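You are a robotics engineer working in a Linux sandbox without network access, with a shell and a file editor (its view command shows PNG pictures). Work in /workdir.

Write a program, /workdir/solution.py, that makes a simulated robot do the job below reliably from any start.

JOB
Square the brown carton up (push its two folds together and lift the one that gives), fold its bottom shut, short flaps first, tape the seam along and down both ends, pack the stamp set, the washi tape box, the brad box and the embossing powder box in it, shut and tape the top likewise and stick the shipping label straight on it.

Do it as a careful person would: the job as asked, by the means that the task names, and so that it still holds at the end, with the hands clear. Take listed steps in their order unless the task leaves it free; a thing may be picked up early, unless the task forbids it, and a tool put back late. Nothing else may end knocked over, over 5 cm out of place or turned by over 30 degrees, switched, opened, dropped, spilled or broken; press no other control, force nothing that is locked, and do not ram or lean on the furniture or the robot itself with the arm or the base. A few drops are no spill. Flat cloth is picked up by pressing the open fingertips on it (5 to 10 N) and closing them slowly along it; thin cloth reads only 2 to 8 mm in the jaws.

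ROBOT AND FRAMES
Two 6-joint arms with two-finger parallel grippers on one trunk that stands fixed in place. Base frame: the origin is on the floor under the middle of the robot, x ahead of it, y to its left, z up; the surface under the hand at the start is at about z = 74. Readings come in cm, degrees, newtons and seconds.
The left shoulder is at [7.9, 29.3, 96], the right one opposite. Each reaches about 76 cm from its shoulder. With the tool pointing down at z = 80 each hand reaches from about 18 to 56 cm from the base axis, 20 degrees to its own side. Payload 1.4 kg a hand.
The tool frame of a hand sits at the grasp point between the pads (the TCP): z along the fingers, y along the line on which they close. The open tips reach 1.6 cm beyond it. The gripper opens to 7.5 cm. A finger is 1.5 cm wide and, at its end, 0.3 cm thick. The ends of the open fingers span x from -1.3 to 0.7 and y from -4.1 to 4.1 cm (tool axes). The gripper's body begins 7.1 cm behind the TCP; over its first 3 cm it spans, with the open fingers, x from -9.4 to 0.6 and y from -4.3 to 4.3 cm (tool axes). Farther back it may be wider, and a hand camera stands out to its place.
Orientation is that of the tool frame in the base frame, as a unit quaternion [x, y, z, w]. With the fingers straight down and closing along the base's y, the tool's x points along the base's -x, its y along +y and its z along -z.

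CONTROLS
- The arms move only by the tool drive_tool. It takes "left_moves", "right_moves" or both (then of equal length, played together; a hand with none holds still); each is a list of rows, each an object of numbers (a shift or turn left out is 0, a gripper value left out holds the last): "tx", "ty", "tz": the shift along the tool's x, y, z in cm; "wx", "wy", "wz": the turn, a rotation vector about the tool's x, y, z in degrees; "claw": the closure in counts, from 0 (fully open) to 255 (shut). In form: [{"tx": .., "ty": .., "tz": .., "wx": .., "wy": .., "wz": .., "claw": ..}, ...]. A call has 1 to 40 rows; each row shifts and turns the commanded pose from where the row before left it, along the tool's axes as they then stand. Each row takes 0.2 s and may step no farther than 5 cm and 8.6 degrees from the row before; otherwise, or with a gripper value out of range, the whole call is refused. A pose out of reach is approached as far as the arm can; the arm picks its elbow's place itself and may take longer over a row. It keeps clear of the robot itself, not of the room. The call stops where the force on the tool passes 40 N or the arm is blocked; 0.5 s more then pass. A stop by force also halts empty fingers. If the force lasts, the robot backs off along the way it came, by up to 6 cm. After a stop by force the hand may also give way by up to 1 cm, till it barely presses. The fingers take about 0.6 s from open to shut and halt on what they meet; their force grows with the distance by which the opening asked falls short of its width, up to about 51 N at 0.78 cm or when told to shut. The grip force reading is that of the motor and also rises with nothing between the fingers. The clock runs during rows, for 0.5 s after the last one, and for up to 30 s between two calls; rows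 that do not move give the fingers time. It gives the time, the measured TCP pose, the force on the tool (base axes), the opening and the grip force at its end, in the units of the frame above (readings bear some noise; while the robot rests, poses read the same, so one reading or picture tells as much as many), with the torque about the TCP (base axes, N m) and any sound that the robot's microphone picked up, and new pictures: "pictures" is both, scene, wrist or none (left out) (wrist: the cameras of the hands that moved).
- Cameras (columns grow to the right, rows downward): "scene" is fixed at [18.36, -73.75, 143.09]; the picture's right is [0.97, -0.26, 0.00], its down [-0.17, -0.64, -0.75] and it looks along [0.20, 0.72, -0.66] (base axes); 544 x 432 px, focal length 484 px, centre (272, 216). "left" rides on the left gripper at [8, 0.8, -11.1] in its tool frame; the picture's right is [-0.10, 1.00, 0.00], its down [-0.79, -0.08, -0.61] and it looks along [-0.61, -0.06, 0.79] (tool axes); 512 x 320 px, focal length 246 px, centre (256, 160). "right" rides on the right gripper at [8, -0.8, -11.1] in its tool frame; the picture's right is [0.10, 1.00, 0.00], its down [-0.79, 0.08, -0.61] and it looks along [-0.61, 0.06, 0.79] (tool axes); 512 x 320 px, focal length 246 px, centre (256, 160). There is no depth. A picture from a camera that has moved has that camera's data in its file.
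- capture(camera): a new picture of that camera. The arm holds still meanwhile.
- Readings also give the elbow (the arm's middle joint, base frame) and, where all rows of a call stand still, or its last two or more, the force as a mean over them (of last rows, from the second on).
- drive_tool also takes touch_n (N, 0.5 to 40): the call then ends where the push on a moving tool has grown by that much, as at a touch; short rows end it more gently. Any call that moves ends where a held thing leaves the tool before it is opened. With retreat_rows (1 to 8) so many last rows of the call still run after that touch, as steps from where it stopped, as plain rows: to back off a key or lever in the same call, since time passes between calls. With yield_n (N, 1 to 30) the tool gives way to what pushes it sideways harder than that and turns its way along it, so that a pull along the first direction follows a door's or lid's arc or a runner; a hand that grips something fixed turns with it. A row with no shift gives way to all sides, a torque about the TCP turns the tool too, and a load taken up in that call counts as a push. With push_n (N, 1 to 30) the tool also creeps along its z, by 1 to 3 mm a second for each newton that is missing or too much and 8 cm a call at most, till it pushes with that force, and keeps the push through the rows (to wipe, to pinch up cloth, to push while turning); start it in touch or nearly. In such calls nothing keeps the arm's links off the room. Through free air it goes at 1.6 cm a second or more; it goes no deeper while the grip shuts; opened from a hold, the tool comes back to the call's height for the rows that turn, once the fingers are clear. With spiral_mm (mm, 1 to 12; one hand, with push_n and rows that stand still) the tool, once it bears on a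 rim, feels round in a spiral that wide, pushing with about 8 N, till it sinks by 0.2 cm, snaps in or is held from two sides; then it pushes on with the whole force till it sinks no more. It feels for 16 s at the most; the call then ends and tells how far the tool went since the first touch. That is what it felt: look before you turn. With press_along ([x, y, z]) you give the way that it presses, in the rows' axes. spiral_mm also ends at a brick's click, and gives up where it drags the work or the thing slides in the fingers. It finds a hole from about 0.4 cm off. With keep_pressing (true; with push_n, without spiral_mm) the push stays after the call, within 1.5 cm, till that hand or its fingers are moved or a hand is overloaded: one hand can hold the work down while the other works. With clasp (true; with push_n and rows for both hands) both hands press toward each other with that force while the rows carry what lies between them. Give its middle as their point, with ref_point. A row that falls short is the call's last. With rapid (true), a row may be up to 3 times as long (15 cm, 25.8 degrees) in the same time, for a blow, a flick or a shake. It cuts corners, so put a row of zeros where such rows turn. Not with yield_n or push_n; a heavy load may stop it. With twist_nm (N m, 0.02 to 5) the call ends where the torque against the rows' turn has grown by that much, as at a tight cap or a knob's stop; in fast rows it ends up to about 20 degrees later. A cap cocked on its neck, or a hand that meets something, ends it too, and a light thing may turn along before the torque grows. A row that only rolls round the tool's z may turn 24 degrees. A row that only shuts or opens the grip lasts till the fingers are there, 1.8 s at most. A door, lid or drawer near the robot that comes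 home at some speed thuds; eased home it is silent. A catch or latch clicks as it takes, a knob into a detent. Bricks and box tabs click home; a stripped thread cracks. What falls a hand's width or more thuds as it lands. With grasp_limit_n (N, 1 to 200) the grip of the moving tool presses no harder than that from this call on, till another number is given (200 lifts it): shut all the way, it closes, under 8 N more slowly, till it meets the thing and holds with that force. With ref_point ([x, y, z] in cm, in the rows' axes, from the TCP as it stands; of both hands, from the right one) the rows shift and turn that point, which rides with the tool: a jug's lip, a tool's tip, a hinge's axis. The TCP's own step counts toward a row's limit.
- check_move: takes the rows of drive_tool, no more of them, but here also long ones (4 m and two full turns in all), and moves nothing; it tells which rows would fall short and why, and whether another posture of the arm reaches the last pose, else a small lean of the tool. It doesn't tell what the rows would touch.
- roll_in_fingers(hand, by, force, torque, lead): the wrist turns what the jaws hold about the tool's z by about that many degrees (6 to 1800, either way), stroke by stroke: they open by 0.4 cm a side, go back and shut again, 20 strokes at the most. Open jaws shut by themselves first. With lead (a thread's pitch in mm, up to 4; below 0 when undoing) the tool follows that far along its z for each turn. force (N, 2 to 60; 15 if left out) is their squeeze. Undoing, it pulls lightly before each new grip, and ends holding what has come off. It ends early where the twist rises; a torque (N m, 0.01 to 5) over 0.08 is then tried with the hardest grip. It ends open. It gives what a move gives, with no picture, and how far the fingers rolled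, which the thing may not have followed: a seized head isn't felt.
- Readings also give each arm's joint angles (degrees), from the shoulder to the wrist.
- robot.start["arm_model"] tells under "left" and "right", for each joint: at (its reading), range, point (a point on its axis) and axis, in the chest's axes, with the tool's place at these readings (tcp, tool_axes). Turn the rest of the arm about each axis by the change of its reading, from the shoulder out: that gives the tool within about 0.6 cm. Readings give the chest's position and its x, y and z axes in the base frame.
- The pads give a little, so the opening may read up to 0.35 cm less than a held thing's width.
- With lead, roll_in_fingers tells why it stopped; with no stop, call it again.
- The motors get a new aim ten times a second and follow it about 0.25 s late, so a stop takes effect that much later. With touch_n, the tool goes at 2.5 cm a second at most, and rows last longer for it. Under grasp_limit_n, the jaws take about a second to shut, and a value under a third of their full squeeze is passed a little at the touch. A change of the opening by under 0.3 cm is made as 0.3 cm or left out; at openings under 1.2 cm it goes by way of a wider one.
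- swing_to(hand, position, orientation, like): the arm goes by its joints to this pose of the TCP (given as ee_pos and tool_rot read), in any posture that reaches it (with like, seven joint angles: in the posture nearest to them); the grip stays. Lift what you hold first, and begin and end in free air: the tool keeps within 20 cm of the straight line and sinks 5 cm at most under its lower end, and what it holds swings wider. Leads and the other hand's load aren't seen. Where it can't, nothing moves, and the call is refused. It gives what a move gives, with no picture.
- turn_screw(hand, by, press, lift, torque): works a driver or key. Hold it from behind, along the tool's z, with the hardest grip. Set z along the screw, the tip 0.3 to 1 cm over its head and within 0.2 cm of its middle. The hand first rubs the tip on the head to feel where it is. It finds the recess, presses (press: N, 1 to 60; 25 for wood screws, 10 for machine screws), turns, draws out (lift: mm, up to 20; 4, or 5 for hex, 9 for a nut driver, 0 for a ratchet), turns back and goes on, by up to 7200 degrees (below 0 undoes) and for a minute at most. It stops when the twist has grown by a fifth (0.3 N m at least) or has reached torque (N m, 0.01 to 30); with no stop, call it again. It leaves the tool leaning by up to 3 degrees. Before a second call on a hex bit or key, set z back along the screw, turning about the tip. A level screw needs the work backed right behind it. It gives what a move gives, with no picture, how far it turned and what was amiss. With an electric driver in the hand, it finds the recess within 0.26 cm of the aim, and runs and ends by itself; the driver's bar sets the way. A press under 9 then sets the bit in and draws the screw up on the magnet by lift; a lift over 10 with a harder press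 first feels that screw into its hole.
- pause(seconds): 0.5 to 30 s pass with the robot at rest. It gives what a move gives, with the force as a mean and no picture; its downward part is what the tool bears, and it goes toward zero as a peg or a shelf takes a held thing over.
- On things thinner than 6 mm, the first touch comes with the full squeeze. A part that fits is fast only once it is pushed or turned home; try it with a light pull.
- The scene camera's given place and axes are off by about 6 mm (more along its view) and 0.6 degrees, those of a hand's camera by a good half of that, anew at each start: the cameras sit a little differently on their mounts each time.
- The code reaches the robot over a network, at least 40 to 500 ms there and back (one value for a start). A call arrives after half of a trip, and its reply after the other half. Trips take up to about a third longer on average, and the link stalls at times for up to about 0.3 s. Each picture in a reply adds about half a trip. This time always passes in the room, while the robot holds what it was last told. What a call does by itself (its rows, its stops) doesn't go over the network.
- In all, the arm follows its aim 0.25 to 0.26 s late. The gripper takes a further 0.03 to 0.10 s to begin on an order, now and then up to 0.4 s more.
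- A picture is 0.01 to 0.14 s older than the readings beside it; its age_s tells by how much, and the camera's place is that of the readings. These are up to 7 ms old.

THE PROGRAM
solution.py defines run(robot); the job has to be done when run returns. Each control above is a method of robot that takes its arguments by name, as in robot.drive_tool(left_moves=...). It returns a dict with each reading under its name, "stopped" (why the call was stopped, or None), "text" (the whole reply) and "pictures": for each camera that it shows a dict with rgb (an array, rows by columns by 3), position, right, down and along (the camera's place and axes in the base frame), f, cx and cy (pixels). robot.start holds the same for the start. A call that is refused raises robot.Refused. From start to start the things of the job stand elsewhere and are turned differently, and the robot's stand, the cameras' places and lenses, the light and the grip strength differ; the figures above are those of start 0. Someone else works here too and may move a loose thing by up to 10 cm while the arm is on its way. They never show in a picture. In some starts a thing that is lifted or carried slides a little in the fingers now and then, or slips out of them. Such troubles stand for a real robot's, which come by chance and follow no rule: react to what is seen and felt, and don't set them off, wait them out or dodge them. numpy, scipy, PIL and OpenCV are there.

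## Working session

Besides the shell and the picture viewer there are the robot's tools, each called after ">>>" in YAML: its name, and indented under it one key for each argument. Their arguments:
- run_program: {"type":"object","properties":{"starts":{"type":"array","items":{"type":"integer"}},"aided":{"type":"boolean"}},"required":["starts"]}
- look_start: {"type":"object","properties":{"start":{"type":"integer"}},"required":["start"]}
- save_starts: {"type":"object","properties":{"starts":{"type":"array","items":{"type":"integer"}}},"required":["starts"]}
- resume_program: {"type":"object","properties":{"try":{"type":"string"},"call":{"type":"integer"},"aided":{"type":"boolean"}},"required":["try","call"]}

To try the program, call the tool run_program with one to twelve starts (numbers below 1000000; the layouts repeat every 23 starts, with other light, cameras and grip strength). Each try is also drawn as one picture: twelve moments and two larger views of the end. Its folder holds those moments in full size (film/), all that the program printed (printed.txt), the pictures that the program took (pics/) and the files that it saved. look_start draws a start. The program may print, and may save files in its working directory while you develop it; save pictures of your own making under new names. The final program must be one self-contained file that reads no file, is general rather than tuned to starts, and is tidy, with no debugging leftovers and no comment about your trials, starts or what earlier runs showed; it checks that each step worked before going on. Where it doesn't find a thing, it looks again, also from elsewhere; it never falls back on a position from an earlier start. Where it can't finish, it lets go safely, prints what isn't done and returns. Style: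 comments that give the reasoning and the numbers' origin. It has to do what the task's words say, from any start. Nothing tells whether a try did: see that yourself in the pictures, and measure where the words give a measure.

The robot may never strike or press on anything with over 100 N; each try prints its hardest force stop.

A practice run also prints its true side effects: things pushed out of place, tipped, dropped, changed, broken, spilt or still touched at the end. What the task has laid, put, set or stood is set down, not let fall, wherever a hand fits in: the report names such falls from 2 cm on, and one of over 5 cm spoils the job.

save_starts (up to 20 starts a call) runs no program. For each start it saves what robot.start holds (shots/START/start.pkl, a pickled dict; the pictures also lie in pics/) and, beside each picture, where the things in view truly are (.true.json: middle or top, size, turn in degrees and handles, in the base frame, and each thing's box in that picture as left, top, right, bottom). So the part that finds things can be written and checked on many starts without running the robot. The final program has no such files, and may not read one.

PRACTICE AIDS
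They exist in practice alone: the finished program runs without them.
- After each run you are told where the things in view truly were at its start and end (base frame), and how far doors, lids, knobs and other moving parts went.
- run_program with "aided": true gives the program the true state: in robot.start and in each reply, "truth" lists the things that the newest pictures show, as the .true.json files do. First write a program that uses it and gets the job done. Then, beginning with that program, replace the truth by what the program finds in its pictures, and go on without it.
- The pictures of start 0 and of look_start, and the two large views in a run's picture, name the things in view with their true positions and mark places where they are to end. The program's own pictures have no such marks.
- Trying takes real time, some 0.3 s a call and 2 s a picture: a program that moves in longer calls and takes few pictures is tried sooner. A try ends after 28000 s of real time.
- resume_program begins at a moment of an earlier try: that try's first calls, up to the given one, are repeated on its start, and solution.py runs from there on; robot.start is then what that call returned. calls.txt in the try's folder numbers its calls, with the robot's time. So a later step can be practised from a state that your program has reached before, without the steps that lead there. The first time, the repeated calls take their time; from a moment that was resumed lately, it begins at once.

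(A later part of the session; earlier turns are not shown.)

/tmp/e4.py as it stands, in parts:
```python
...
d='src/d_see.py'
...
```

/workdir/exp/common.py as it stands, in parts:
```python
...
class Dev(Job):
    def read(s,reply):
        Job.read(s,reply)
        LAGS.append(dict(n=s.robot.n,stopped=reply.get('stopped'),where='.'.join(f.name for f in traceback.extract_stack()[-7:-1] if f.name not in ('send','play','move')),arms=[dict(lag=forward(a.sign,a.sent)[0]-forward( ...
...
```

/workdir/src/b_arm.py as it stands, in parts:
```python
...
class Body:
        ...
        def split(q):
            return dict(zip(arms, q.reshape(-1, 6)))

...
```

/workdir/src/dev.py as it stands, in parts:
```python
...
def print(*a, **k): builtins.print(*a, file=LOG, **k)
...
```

```bash
cd /workdir; grep -n "Trying\|>>" runs/145_start90/log.txt | grep -v "rip\|snap" | cut -c1-330; sed -n '/def places/,/def bring/p' src/f_carton.py;  sed -n '/def plan_tumble/,/# ---------/p' src/f_carton.py; sed -n '/def plan_carry/,/def places/p' src/f_carton.py | head -120
```

```text
70:   >>#286 ['stopped in row 14 (left hand): the arm was blocked (hand on something outside); the commanded pose is now the measured one']
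158:Trying again: the brad box does not go down
203:Trying again: the embossing powder box does not go down
212:   >>#715 ['right hand out of reach, approached as far as the arm can: row 3 (row 3: the arm would meet the other arm; short by 0.4 cm and 0.0 degrees)']
213:Trying again: a pose is out of reach
    def places(self, carton, yaws, near):
        """The carton at each free place on the table, those near the given spot and of the first yaws first."""
        def cost(place):
            return math.hypot(1.3 * (place[0] - near[0]), place[1] - near[1]) + 1.5 * yaws.index(place[2])

        boxes = self.obstacles(self.carton)[1:] + STAND
        shapes = {yaw: carton.placed(O, yaw).balls() for yaw in yaws}
        for x, y, yaw in sorted(itertools.product(np.arange(28, 56, 2.0), np.arange(-36, 4, 2.0), yaws), key=cost):
            balls = shapes[yaw] + (x, y, 0, 0)
            if x > self.near_edge + 8 + abs(yaw) / 15 and clearance(balls, boxes) > 1.2:
                yield carton.placed((x, y), yaw)

    # ------------------------------------------------------------------ squaring

    def fold_aim(self, arm, carton, way, shear, force=0.0, rise=0.0, lean=0.0, down=0.0, gap=0.0):
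        """A fingertip's edge on a fold, with the front wall risen about its right crease.

        The walls only part if the push is level with the creases. So the fingers lean outward, and the
        right ones are opened till the inner tip is 0.84 cm up when the outer one stands on the table.
        """
        offset, pitch, width = way
        G = Rz(heading(carton.R))
        e, d = G[:, 0], -G[:, 1]
        foot = V(*carton.p[:2], TABLE + CARD) + (LENGTH - WIDTH * cos(carton.shear)) / 2 * d
        left = foot + LENGTH * (sin(rise) * Z - cos(rise) * d)
        right = foot + WIDTH * (sin(shear - rise) * Z + cos(shear - rise) * d)
        tilt = LEFT_TILT if arm is self.left else -RIGHT_TILT
        R = frame(np.tan(np.radians(tilt)) * d + np.tan(np.radians(pitch)) * e - Z, -e)
        at = V(0.4 if pitch else -0.3, -arm.sign * (width / 2 + 0.3), 1.6)
        push = arm.sign * force * unit(right - left)
        if arm is self.left:
            return Aim(left + offset * e - gap * d, turn(-lean * e) @ R, at, push * (1, 1, not down) - down * Z)
        return Aim(right + offset * e + gap * d, R, at, push - down * Z * (shear < 5))

    def plan_squaring(self, carton):
        """Where along the folds both hands have room, and how far each must pitch. Pushes out of line would spin it."""
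        shear, boxes = carton.shear, self.obstacles(self.carton)[1:]
        states = [(shear, 0, 0, -LEFT_TILT * (shear < 20), 0, 0.7), (90,), (125, 0, 24, 12), (156, 0, 43, 12)]
        states += [(2, 4, 0, -LEFT_TILT, 2.5, -2), (2, 22, 0, 0, 7)] if shear < 20 else [(shear, 2)]

        def rate(arm, way):
            aims = [self.fold_aim(arm, carton, way, *state) for state in states]
            return self.rate(arm, aims + [aims[0].moved(7 * Z)], boxes, (), way[2])

        def plan(offset):
            found = {arm: best([(offset, pitch, (arm is self.right) * (1.4 + pitch**2 / 3000)) for pitch in (0, 10, 20, 30)],
                               functools.partial(rate, arm), 2.6) for arm in self.arms}
            return {arm: way for arm, (way, _) in found.items()}, min(rating for _, rating in found.values())

        return best(map(plan, (0, 1.5, -1.5, 3, -3)), lambda plan: plan[1], 2.6)[0]

    def drag_aim(self, arm, flat, way, force=0.0):
        along, pitch = way
        p = V(*flat.p[:2], TABLE + 1.1) + Rz(heading(flat.R)) @ V(along, 11 * arm.sign, 0)
        out = Rz(math.degrees(math.atan2(*(p - shoulder(arm.sign))[1::-1])))
        return Aim(p, out @ Ry(-pitch) @ DOWN, TIP, -force * Z)

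    def drag(self, goal):
        """Pull the flat carton along under two fingertips, which grip it better than the table does."""
        flat, ways, tops = self.carton, {}, dict.fromkeys(self.arms, 0)
        for arm in self.arms:
            ways[arm] = best(itertools.product((0, -3, -8), (10, 25, 40, 55)), lambda way: self.rate(
                arm, [self.drag_aim(arm, place, way).moved(up * Z) for place in (flat, goal) for up in (0.5, 7)],
                self.obstacles(self.carton)[1:]), 3)[0]

        def aim(arm, share, up, force=0):
            aim = self.drag_aim(arm, blend(flat, goal, share), ways[arm], force)
            return aim.moved((tops[arm] + up) * Z, aim.push)

        self.begin(aim, (0, 7), (0, 1))
        tops = self.land({arm: aim(arm, 0, 0) for arm in self.arms})
        self.move(self.both(aim, (0, 0, 3.5), (0.5, 0, 3.5), (1, 0, 3.5)), step=0.8)
        for _ in range(3):  # the soft arms trail by some cm under the pull
            self.move({arm: arm.aim.moved((aim(arm, 1, 0).p - arm.point()) * (X + Y), arm.aim.push) for arm in self.arms}, step=0.8)
            self.note("drag", *[aim(arm, 1, 0).p - arm.point() for arm in self.arms])
        self.move(self.both(aim, (1, 0, 3.5), (1, 0)), step=0.8)
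        self.carton = goal
        self.move(self.both(aim, (1, 7)))

    def square_up(self, least=76):
        """Open the carton, from a place where both hands have room, till it stands square by itself."""
        for attempt in range(7):
            self.know_carton()
            if self.carton.shear > least:
                return
            if self.carton.shear < 20 and self.plan_squaring(self.carton)[1] < (1 if attempt < 2 else -0.5):
                spots = self.places(self.carton, (0, -10, 10, -20), V(38, -18))
                goal, rating = best(itertools.islice(spots, 60), lambda flat: self.plan_squaring(flat)[1], 2.2)
                if rating > self.plan_squaring(self.carton)[1] + 0.5:
                    self.drag(goal)
                    continue
            self.square()
        raise Trouble("the carton does not stay square")

    def square(self):
        """Push the folds together, lift the right one, and bend the walls past square as they spring back."""
        carton, found = self.carton, dict.fromkeys(self.arms, O)
        ways, rating = self.plan_squaring(carton)
        if rating < -0.5:
            raise NoRoom("no room at the carton's folds")
        # 2 mm off the crease's height halves the opening moment, so further tries feel a little above and below.
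        force, wider = ((20, 0), (24, -0.3), (24, 0.3))[self.squarings % 3]
        ways[self.right] += V(0, 0, wider)
        self.squarings += carton.shear < 20

        def aim(arm, *state, up=0):
            aim = self.fold_aim(arm, carton, ways[arm], *state)
            return aim.moved(found[arm] + up * Z, aim.push)

        def start(arm, up, down=0):
            return aim(arm, carton.shear, 0, 0, upright, down, 0.7, up=up)

        def missed(arm, axis):
            return (arm.point() - aim(arm, 2).p) @ axis * axis

        left, right, along, upright = *self.arms, Rz(heading(carton.R))[:, 1], -LEFT_TILT * (carton.shear < 20)
        self.begin(start, (7,), (1,), map(carton.sheared, (2, 25, 50, 70, 87)), {arm: ways[arm][2] for arm in self.arms})
        self.land({arm: start(arm, 0) for arm in self.arms}, 4)
        self.move({arm: arm.aim.moved(O, start(arm, 0, 4).push) for arm in self.arms})
        if carton.shear < 20:
            # Leaning fingers wedge when they slide on the table. So the right ones stand still as a stop, and the
            # left ones bring the carton up to them upright.
            found = {left: missed(left, Z), right: missed(right, Z) + missed(right, along)}
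            self.move({left: aim(left, 2, 4, 0, upright, 2.5, found[right] @ along - 1), right: aim(right, 2, 0, 0, 0, 7)}, step=0.4)
            self.note("touch", *[arm.point() - aim(arm, 2).p for arm in self.arms], *found.values())
            found[left] = found[left] + missed(left, along)
            self.move({left: aim(left, 2, 4, 0, 0, 3, up=0.3)}, swing=3)
            found = {arm: found[arm] + missed(arm, Z) + missed(arm, along) for arm in self.arms}
            self.note("touch", *found.values(), norm(left.point() - right.point()))
            for shear, pushes in ((2, (7, 2)), (2, (13, 10)), (2, (force, force)), (12, (force, force))):
                self.move({arm: aim(arm, shear, push, 0, 0, 7) for arm, push in zip(self.arms, pushes)}, step=0.4)
                self.note("lift", *[arm.point() - arm.aim.p for arm in self.arms])
                if left.point()[2] > left.aim.p[2] + 0.4 or norm(left.point() - right.point()) < 32.3:
                    raise Trouble("a fingertip is not on its fold")
        # The toggle needs less and less force as it opens.
        rising = [(shear, force, 0, 0, 3) for shear, force in ((20, 14), (30, 9), (45, 6), (60, 4), (72, 2))]
        self.move(self.both(aim, *[s for s in rising if s[0] > carton.shear], (88, 2, 2, 12)), step=1.2)
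        self.note("up", *[arm.point() - arm.aim.p for arm in self.arms])
        # The creases keep about 0.6 of their greatest bend, and more the longer it lasts.
        self.move(self.both(aim, *[(s, 1.5, 2 + 0.6 * (s - 88), 12) for s in np.linspace(100, 156, 5)]), step=1.2)
        self.note("over", *[arm.point() - arm.aim.p for arm in self.arms])
        self.pause(8)
        self.move(self.both(aim, *[(s, 1, 2 + 0.6 * (s - 100), 12) for s in np.linspace(144, 100, 4)],
                            (92, 0, 0, 12), (84, 0, 0, 12, 0, 1.2)), step=1.2)
        self.carton = carton.sheared(87)
        self.move({arm: arm.aim.moved(carton.R @ V(5, 3 * arm.sign, 0)) for arm in self.arms})

    # ------------------------------------------------------------------ carrying

    @staticmethod
    def clamp_aim(arm, carton, way, p, yaw, tumble, gap=0.0, force=0.0, down=0.0, twist=0.0, off=0.0):
        """The flat back of the shut fingers on a short wall; their edges, and their ends from 45 degrees on, would slip.

        An open tube shears easily: it opens if the two pushes are set off toward its sharp corners, and its short
        walls follow a twist of the hands.
        """
        lean, pitch = way
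        G = Rz(yaw)
        axes = G @ Ry(tumble) @ Rz(-heading(carton.R)) @ carton.R
        R = turn((min(carton.shear - 87, 0) + twist) * axes[:, 2]) @ G @ Ry(min(tumble, WRIST_TURN) - pitch)
        return Aim(p + arm.sign * axes @ V(-off, END + gap, 0), R @ Rx(-arm.sign * lean) @ DOWN,
                   V(0, -0.3 * arm.sign, 1.6), -arm.sign * force * G[:, 1] - down * Z)

    @staticmethod
    def carry_path(start, goal, tumble):
        """The point between the fingertips, the yaw and the tumble on the way.

        To tumble, it is held off its middle toward the end that goes up, so that its weight turns it the right way.
        """
        a, b = heading(start.R), heading(goal.R)
        if not tumble:
            return [(start.p + share * (goal.p - start.p) + up * Z, a + share * (b - a), 0)
                    for share, up in ((0, 0), (0, 1), (0.33, 1), (0.67, 1), (1, 1), (1, 0.4), (1, 0))]
        first, last = start.p - OFF_MIDDLE * Rz(a)[:, 0], goal.p + OFF_MIDDLE * Z
        corners = (goal.corners() - last) @ Rz(b)
        edge = corners[np.argmin(corners @ Ry(WRIST_TURN - 90)[2])] * (1, 0, 1)
        landing = [(last + Rz(b) @ (edge - Ry(angle - 90) @ edge), b, angle) for angle in (WRIST_TURN, 68, 80, 90)]
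        high = TABLE + norm(edge) + 0.8
        # It leaves the table slowly, when the hands have all but turned; else it would swing past upright.
        return [(first, a, 0)] + [
            (V(*(first + share * (landing[0][0] - first))[:2], high - low), a + share * (b - a), turned * WRIST_TURN)
            for share, low, turned in ((0.05, 2.6, 0.35), (0.1, 0.9, 0.9), (0.3, 0, 1), (1, 0, 1))] + landing

    def plan_carry(self, start, goal, tumble):
        path, boxes, ways, ratings = self.carry_path(start, goal, tumble), self.obstacles(self.carton), {}, []
        shape = start.balls()
        shape[:, :3] = (shape[:, :3] - path[0][0]) @ Rz(path[0][1])
        swept = np.vstack([np.c_[p + shape[:, :3] @ (Rz(yaw) @ Ry(min(over + swing, tumble))).T, shape[:, 3]]
                           for p, yaw, over in path[1:-1] for swing in {0, tumble / 3}])
        ratings.append(4 * clearance(swept, boxes[1:] + STAND))
        pitches = (45, 35, 55, 25, 65) if tumble else (15, 0, 30, 45, -15, 60)
        for arm in self.arms:
            def rate(way):
                aims = [self.clamp_aim(arm, start, way, *key) for key in (path[-1] + (0, 7), path[0] + (2,), path[4], path[-1] + (2,))]
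                rating = self.rate(arm, aims + [backed(aims[1], 5), backed(aims[3], 5)], boxes)
                if way[0] < 30:  # so upright a hand may bear on the carton with more than its fingertips
                    return min(rating, 2, self.rate(arm, [self.clamp_aim(arm, start, way, *path[0])], (), start.boxes()))
                return rating

            if min(ratings) < -0.5:
                break
            ways[arm], rating = best(itertools.product((38, 30, 24), pitches), rate, 2.6)
            ratings.append(rating)
        return ways, min(ratings)

    def carry(self, goal, tumble=0, past=2):
        """Clamp the carton between the hands and set it down as the goal, tumbled about its length.

        A tube that ends upright is opened so far past square on the way, since it tends to close again.
        """
        start = self.carton
        ways, rating = self.plan_carry(start, goal, tumble)
        if rating < -0.5:
            raise NoRoom("no room to take the carton between the hands")
        path, grip = self.carry_path(start, goal, tumble), 4.5 if start.is_tube() else 7
        trued = start.is_tube() and goal.R[2, 2] > 0.9
        twist = trued * (past - min(start.shear - 87, 0))
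        off = start.is_tube() * (0.4 + 0.05 * twist)  # 2.5 cm would open it by 30 degrees

        def aim(arm, k, gap, force=0, down=0, back=0):
            share = path[k][2] / 90 if tumble else min(k, 3) / 3
            aim = self.clamp_aim(arm, start, ways[arm], *path[k], gap, force, down, share * twist, off)
            return backed(aim, back) if back else aim

        last = len(path) - 1
        self.begin(aim, (0, 2, 0, 0, 5), (0, 2), (start, goal))
        self.move(self.both(aim, (0, 0), (0, 0, grip)), step=0.6)
        span = norm(self.left.point() - self.right.point())
        self.note("clamp", span, list(ways.values()), *[arm.point() - arm.aim.p for arm in self.arms])
        if abs(span - 2 * END) > 2.5:
            raise Trouble("the hands did not meet the carton's ends")
        self.move(self.both(aim, *[(k, 0, grip) for k in range(1, 5)]), step=1.2, swing=4)
        self.note("carried")
        with contextlib.suppress(Stopped):  # once the carton stands, a stretched arm that presses on counts as blocked
            self.move(self.both(aim, *[(k, 0, grip, 1) for k in range(5, last + 1)]), step=0.8)
        self.note("carried")
        self.move(self.both(aim, (last, 0), (last, 2.5)), step=0.6)
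        self.carton = goal
        if trued:
            goal.shear = 90
        self.move(self.both(aim, (last, 2.5, 0, 0, 5)))

    def nudge(self, goal):
        """Push the carton toward the goal with one fingertip on a wall; False if no hand gets at a wall that would do."""
        carton, boxes, yaw = self.carton, self.obstacles(self.carton), heading(self.carton.R)
        gap, upright = min(0.5, clearance(carton.balls(), boxes[1:]) - 0.2), abs(carton.R[2, 2]) > 0.9
        walls = [(90, END, WIDTH), (-90, END, WIDTH), (0, WIDTH / 2 + CARD, LENGTH), (180, WIDTH / 2 + CARD, LENGTH)] \
            if upright else [(90, END, HEIGHT), (-90, END, HEIGHT)]
        pushes = [(Rz(yaw + angle), V(-half, share * length, -1), far)
                  for angle, half, length in walls for share in (0, 0.33, -0.33) for far in (6, 3.5)]

        def outcome(push):
            """It slides and turns as if its whole weight stood 9 cm from its middle."""
            G, (_, lever, _), far = push
            shift = far / (1 + (lever / 9)**2)
            return carton.placed(carton.p + shift * G[:, 0], yaw - math.degrees(shift * lever / 9**2))

        def cost(place):
            return norm((place.p - goal.p)[:2]) + abs(wrap(heading(place.R) - heading(goal.R))) / 5

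        def aims(push, way):
            (G, point, far), (lean, swing, roll) = push, way
            touch = Aim(carton.p + G @ point, G @ Rz(swing) @ Ry(-lean) @ Rz(roll) @ DOWN)
            return [backed(touch.moved(-2.5 * G[:, 0]), 5)] + [touch.moved(by * G[:, 0]) for by in (-2.5, 0, far)]

        def rate(option):
            arm, push, way = option
            path = aims(push, way)
            return min(self.rate(arm, path[:3], boxes, carton.boxes()), self.rate(arm, path[3:], boxes))

        def helps(place):
            return cost(place) < cost(carton) - 1 and place.p[0] > self.near_edge + 7 and clearance(place.balls(), boxes[1:]) > gap

        pushes = sorted((push for push in pushes if helps(outcome(push))), key=lambda push: cost(outcome(push)))
        ways = list(itertools.product((35, 55, 15, 70), (0, 40, -40, 75, -75), (90, -90, 0)))
        option, rating = best(((arm, push, way) for push in pushes for way in ways for arm in self.arms), rate, 1.5)
        self.note("nudge", option and (option[0].side, heading(option[1][0]), option[1][1:], option[2], outcome(option[1])), rating)
        if rating < 0:
            return False
        arm, push, way = option
        hover, near, _, end = aims(push, way)
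        self.park(self.other(arm))
        self.go({arm: hover}, {arm: 0})
        self.check_carton()
        self.watched, self.carton = [], outcome(push)
        self.move({arm: near})
        self.move({arm: [end, near, hover]}, step=0.7)
        return True

    def bring(self, rate, yaws, near, enough=1):
    def plan_tumble(self, carton, tries):
        goals = self.places(carton.moved(O, carton.R @ Ry(90)), (round(heading(carton.R)), -5), carton.p)
        return best(itertools.islice(goals, tries), lambda goal: self.plan_carry(carton, goal, 90)[1], 2)

    def upend(self):
        """Quarter turns about its length, the upper side away from the robot, till the end in hand is up."""
        for _ in range(6):
            self.know_carton()
            if self.carton.R[2, 2] > 0.9:
                return
            if self.carton.is_tube():
                self.square_up(70)  # lying, it sags under its own weight
            self.bring(lambda carton: self.plan_tumble(carton, 2)[1], (-5, -15, 5), V(40, -14))
            self.carry(self.plan_tumble(self.carton, 12)[0] or self.carton, 90)
        raise Trouble("the carton does not stand on its end")

    # --------------------------------------------------------------------- flaps
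    def plan_carry(self, start, goal, tumble):
        path, boxes, ways, ratings = self.carry_path(start, goal, tumble), self.obstacles(self.carton), {}, []
        shape = start.balls()
        shape[:, :3] = (shape[:, :3] - path[0][0]) @ Rz(path[0][1])
        swept = np.vstack([np.c_[p + shape[:, :3] @ (Rz(yaw) @ Ry(min(over + swing, tumble))).T, shape[:, 3]]
                           for p, yaw, over in path[1:-1] for swing in {0, tumble / 3}])
        ratings.append(4 * clearance(swept, boxes[1:] + STAND))
        pitches = (45, 35, 55, 25, 65) if tumble else (15, 0, 30, 45, -15, 60)
        for arm in self.arms:
            def rate(way):
                aims = [self.clamp_aim(arm, start, way, *key) for key in (path[-1] + (0, 7), path[0] + (2,), path[4], path[-1] + (2,))]
                rating = self.rate(arm, aims + [backed(aims[1], 5), backed(aims[3], 5)], boxes)
                if way[0] < 30:  # so upright a hand may bear on the carton with more than its fingertips
                    return min(rating, 2, self.rate(arm, [self.clamp_aim(arm, start, way, *path[0])], (), start.boxes()))
                return rating

            if min(ratings) < -0.5:
                break
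            ways[arm], rating = best(itertools.product((38, 30, 24), pitches), rate, 2.6)
            ratings.append(rating)
        return ways, min(ratings)

    def carry(self, goal, tumble=0, past=2):
        """Clamp the carton between the hands and set it down as the goal, tumbled about its length.

        A tube that ends upright is opened so far past square on the way, since it tends to close again.
        """
        start = self.carton
        ways, rating = self.plan_carry(start, goal, tumble)
        if rating < -0.5:
            raise NoRoom("no room to take the carton between the hands")
        path, grip = self.carry_path(start, goal, tumble), 4.5 if start.is_tube() else 7
        trued = start.is_tube() and goal.R[2, 2] > 0.9
        twist = trued * (past - min(start.shear - 87, 0))
        off = start.is_tube() * (0.4 + 0.05 * twist)  # 2.5 cm would open it by 30 degrees

        def aim(arm, k, gap, force=0, down=0, back=0):
            share = path[k][2] / 90 if tumble else min(k, 3) / 3
            aim = self.clamp_aim(arm, start, ways[arm], *path[k], gap, force, down, share * twist, off)
            return backed(aim, back) if back else aim

        last = len(path) - 1
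        self.begin(aim, (0, 2, 0, 0, 5), (0, 2), (start, goal))
        self.move(self.both(aim, (0, 0), (0, 0, grip)), step=0.6)
        span = norm(self.left.point() - self.right.point())
        self.note("clamp", span, list(ways.values()), *[arm.point() - arm.aim.p for arm in self.arms])
        if abs(span - 2 * END) > 2.5:
            raise Trouble("the hands did not meet the carton's ends")
        self.move(self.both(aim, *[(k, 0, grip) for k in range(1, 5)]), step=1.2, swing=4)
        self.note("carried")
        with contextlib.suppress(Stopped):  # once the carton stands, a stretched arm that presses on counts as blocked
            self.move(self.both(aim, *[(k, 0, grip, 1) for k in range(5, last + 1)]), step=0.8)
        self.note("carried")
        self.move(self.both(aim, (last, 0), (last, 2.5)), step=0.6)
        self.carton = goal
        if trued:
            goal.shear = 90
        self.move(self.both(aim, (last, 2.5, 0, 0, 5)))

    def nudge(self, goal):
        """Push the carton toward the goal with one fingertip on a wall; False if no hand gets at a wall that would do."""
        carton, boxes, yaw = self.carton, self.obstacles(self.carton), heading(self.carton.R)
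        gap, upright = min(0.5, clearance(carton.balls(), boxes[1:]) - 0.2), abs(carton.R[2, 2]) > 0.9
        walls = [(90, END, WIDTH), (-90, END, WIDTH), (0, WIDTH / 2 + CARD, LENGTH), (180, WIDTH / 2 + CARD, LENGTH)] \
            if upright else [(90, END, HEIGHT), (-90, END, HEIGHT)]
        pushes = [(Rz(yaw + angle), V(-half, share * length, -1), far)
                  for angle, half, length in walls for share in (0, 0.33, -0.33) for far in (6, 3.5)]

        def outcome(push):
            """It slides and turns as if its whole weight stood 9 cm from its middle."""
            G, (_, lever, _), far = push
            shift = far / (1 + (lever / 9)**2)
            return carton.placed(carton.p + shift * G[:, 0], yaw - math.degrees(shift * lever / 9**2))

        def cost(place):
            return norm((place.p - goal.p)[:2]) + abs(wrap(heading(place.R) - heading(goal.R))) / 5

        def aims(push, way):
            (G, point, far), (lean, swing, roll) = push, way
            touch = Aim(carton.p + G @ point, G @ Rz(swing) @ Ry(-lean) @ Rz(roll) @ DOWN)
            return [backed(touch.moved(-2.5 * G[:, 0]), 5)] + [touch.moved(by * G[:, 0]) for by in (-2.5, 0, far)]

        def rate(option):
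            arm, push, way = option
            path = aims(push, way)
            return min(self.rate(arm, path[:3], boxes, carton.boxes()), self.rate(arm, path[3:], boxes))

        def helps(place):
            return cost(place) < cost(carton) - 1 and place.p[0] > self.near_edge + 7 and clearance(place.balls(), boxes[1:]) > gap

        pushes = sorted((push for push in pushes if helps(outcome(push))), key=lambda push: cost(outcome(push)))
        ways = list(itertools.product((35, 55, 15, 70), (0, 40, -40, 75, -75), (90, -90, 0)))
        option, rating = best(((arm, push, way) for push in pushes for way in ways for arm in self.arms), rate, 1.5)
        self.note("nudge", option and (option[0].side, heading(option[1][0]), option[1][1:], option[2], outcome(option[1])), rating)
        if rating < 0:
            return False
        arm, push, way = option
        hover, near, _, end = aims(push, way)
        self.park(self.other(arm))
        self.go({arm: hover}, {arm: 0})
        self.check_carton()
        self.watched, self.carton = [], outcome(push)
        self.move({arm: near})
        self.move({arm: [end, near, hover]}, step=0.7)
        return True

    def bring(self, rate, yaws, near, enough=1):
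        """Have the carton at a place that rates well for what comes next."""
        for _ in range(5):
            self.know_carton()
            here = rate(self.carton)
            if here > enough:
                return

            def worth(goal):
                rating = rate(goal)
                return min(rating, 2 * self.plan_carry(self.carton, goal, 0)[1] + 1) if rating > max(here, 0) else rating

            goals = list(itertools.islice(self.places(self.carton, yaws, near), 250))
            goal, rating = best(goals if self.plan_carry(self.carton, self.carton, 0)[1] > -0.5 else [], worth, 2)
```

```bash
cd /workdir; sed -n '/^def match_edges/,$p' src/d_see.py; grep -n "^def \|^class \|    def " src/f_carton.py
```

```text
def match_edges(views, pieces, pivot, reach, swing):
    """Slide and turn wire pieces (a set for each view) over the table until they lie on edges.

    A coarse grid first, then ever finer ones round the best places. Gives x, y, turn and the share found.
    """
    step = 0.9
    places = np.array(list(itertools.product(*(np.arange(-n, n + 1) for n in
                                               np.ceil([reach / step, reach / step, swing / step / 4])))))
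    places = places * step
    while True:
        scores, counts = np.zeros(len(places)), np.zeros(len(places))
        for view, ends in zip(views, pieces):
            maps = view.ridges(int(np.clip(2.4 + 1.1 * step * view.f / max(view.depth(pivot), 15), 3, 14)))
            for angle in np.unique(places[:, 2]):
                some = places[:, 2] == angle
                shifts = pivot + np.insert(places[some, :2], 2, 0, axis=1)
                score, seen = view.along(maps, (ends - pivot) @ Rz(4 * angle).T + shifts[:, None, None])
                scores[some] += score.sum(1)
                counts[some] += seen.sum(1)
        best = np.argsort(-scores)[:int(12 + 80 * step)]
        if step < 0.15:
            weights = np.exp((scores[best] - scores[best[0]]) / 1.5)
            weights *= np.abs(places[best] - places[best[0]]).max(1) < 0.4
            x, y, angle = weights @ places[best] / weights.sum()
            return V(x, y, 0), 4 * angle, scores[best[0]], counts[best[0]]
        step /= 2
        around = step * np.array(list(itertools.product((-1, 0, 1), repeat=3)))
        places = np.unique(np.round(places[best, None] + around, 4).reshape(-1, 3), axis=0)


def carton_pieces(carton, views, panels=range(12)):
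    pieces, owners = carton.edges()
    return [pieces[np.isin(owners, panels) & ~carton.hides(view.eye[0], pieces.mean(1), owners)] for view in views]


def match_carton(carton, views, reach, swing):
    """The carton moved to where the pictures show it, its score, and the score per piece in view."""
    for reach, swing in ((reach, swing), (0.9, 3))[:1 + (reach > 2)]:
        shift, angle, score, count = match_edges(views, carton_pieces(carton, views), carton.p, reach, swing)
        carton = carton.moved(carton.p + shift, Rz(angle) @ carton.R)
    return carton, score, score / max(count, 40)


def match_shear(fit, views):
    """Open or close the walls of a tube step by step, while it lies better on the edges for it."""
    for step in (8, -8, 3, -3):
        while fit[0].is_tube():
            other = match_carton(fit[0].sheared(fit[0].shear + step), views, 1.8, 3)
            if other[1] <= fit[1]:
                break
            fit = other
    return fit


def flap_angle(carton, views, k):
    """The angle at which flap k of the upper end lies best on the pictures' edges; unseen, it stays as it is."""
    other, before, scores = carton.moved(carton.p, carton.R), carton.flaps[0, k], []
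    angles = np.arange(-45, 109 if k % 2 else 70, 3)
    for other.flaps[0, k] in angles:
        scores.append(sum(view.along(view.ridges(4), pieces)[0].sum()
                          for view, pieces in zip(views, carton_pieces(other, views, [4 + k]))))
    return angles[np.argmax(np.convolve(np.pad(scores, 1, "edge"), (1, 2, 1), "valid") - np.abs(angles - before) / 8)]
12:def blend(a, b, share):
17:class CartonWork(Bench):
20:    def both(self, aim, *keys):
23:    def begin(self, aim, hover, near, outcomes=(), claws=None):
31:    def places(self, carton, yaws, near):
33:        def cost(place):
45:    def fold_aim(self, arm, carton, way, shear, force=0.0, rise=0.0, lean=0.0, down=0.0, gap=0.0):
65:    def plan_squaring(self, carton):
71:        def rate(arm, way):
75:        def plan(offset):
82:    def drag_aim(self, arm, flat, way, force=0.0):
88:    def drag(self, goal):
96:        def aim(arm, share, up, force=0):
110:    def square_up(self, least=76):
125:    def square(self):
136:        def aim(arm, *state, up=0):
140:        def start(arm, up, down=0):
143:        def missed(arm, axis):
181:    def clamp_aim(arm, carton, way, p, yaw, tumble, gap=0.0, force=0.0, down=0.0, twist=0.0, off=0.0):
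195:    def carry_path(start, goal, tumble):
214:    def plan_carry(self, start, goal, tumble):
223:            def rate(way):
236:    def carry(self, goal, tumble=0, past=2):
250:        def aim(arm, k, gap, force=0, down=0, back=0):
273:    def nudge(self, goal):
282:        def outcome(push):
288:        def cost(place):
291:        def aims(push, way):
296:        def rate(option):
301:        def helps(place):
320:    def bring(self, rate, yaws, near, enough=1):
328:            def worth(goal):
343:    def plan_tumble(self, carton, tries):
347:    def upend(self):
362:    def flap_aim(arm, carton, way, angle, lever, force=0.0, gap=0.0):
374:    def plan_pair(self, carton, options, keys, walls=()):
384:    def plan_shorts(self, carton, spread=0):
394:    def plan_longs(self, carton):
399:        def plan(y):
406:    def fold_pair(self, plan):
420:        def aim(arm, *key):
423:        def rested(arm, lever, gap):
426:        def loaded(arm, share):
430:        def reached(arm):
446:            def brace(angle, push):
478:    def deep_aim(arm, carton, inward, up, out=0.0, down=0.0):
492:    def rate_deep(self, carton):
496:    def bend_shorts(self, most, force):
500:        def aim(arm, *key):
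514:    def spread_shorts(self):
518:        def aim(arm, angle, lever, force=0, gap=0):
```

```bash
cd /workdir; python - <<'E'
import glob,re,collections
import numpy as np
D=collections.defaultdict(list)
for f in sorted(glob.glob('runs/1[0-4]*/log.txt')):
    L=open(f).read().split('\n'); last=None; car=[]
    for l in L:
        m=re.search(r' carried true\(([-\d.]+),([-\d.]+),([-\d.]+),([-\d.]+)\)',l)
        if m: car.append([float(x) for x in m.groups()]); continue
        m=re.search(r' watch C\(([-\d.]+),([-\d.]+),([-\d.]+).*true\(([-\d.]+),([-\d.]+),([-\d.]+),([-\d.]+)\)',l)
        if m:
            w=[float(x) for x in m.groups()]
            if last and len(car)==2 and abs(last[5]-w[5])>1:
                g=2*round(last[0]/2); D[(round(last[5]),round(w[5]))].append(round(w[3]-g,1))
            last=w; car=[]
for k,v in D.items(): print(k,len(v),np.round(np.quantile(v,[0,.1,.5,.9,1]),1))
E
sed -n 1,30p src/f_carton.py
```

```text
(81, 86) 71 [-4.2 -0.7 -0.2  0.9  3. ]
(86, 81) 49 [-2.5 -0.5  0.8  2.   3.1]
(81, 79) 48 [-3.6 -1.6  0.2  1.2  3.5]


# ------------------------------------------------------------------ the carton

END = LENGTH / 2 + CARD  # from the carton's middle to the outside of a short wall
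LEFT_TILT, RIGHT_TILT = 30, 25  # so far outward the fingers lean at the folds
KEPT = 0.55  # the share of a bend that a crease keeps
WRIST_TURN = 55  # of a quarter turn the hands make so much; the table does the rest as the carton lands on an edge
OFF_MIDDLE = 3.2  # 1.2 cm short of a flap's crease


def blend(a, b, share):
    """The carton part of the way from one place on the table to another."""
    return a.placed(a.p + share * (b.p - a.p), heading(a.R) + share * wrap(heading(b.R) - heading(a.R)))


class CartonWork(Bench):
    squarings = 0

    def both(self, aim, *keys):
        return {arm: [aim(arm, *key) for key in keys] for arm in self.arms}

    def begin(self, aim, hover, near, outcomes=(), claws=None):
        """Bring both hands up to the carton and see that it has stayed put; it may be left in any of the outcomes."""
        self.go({arm: aim(arm, *hover) for arm in self.arms}, claws or dict.fromkeys(self.arms, 0))
        self.check_carton()
        self.watched, self.doubts = [], list(outcomes)
        self.move(self.both(aim, near))
        self.settle(*self.arms)
```

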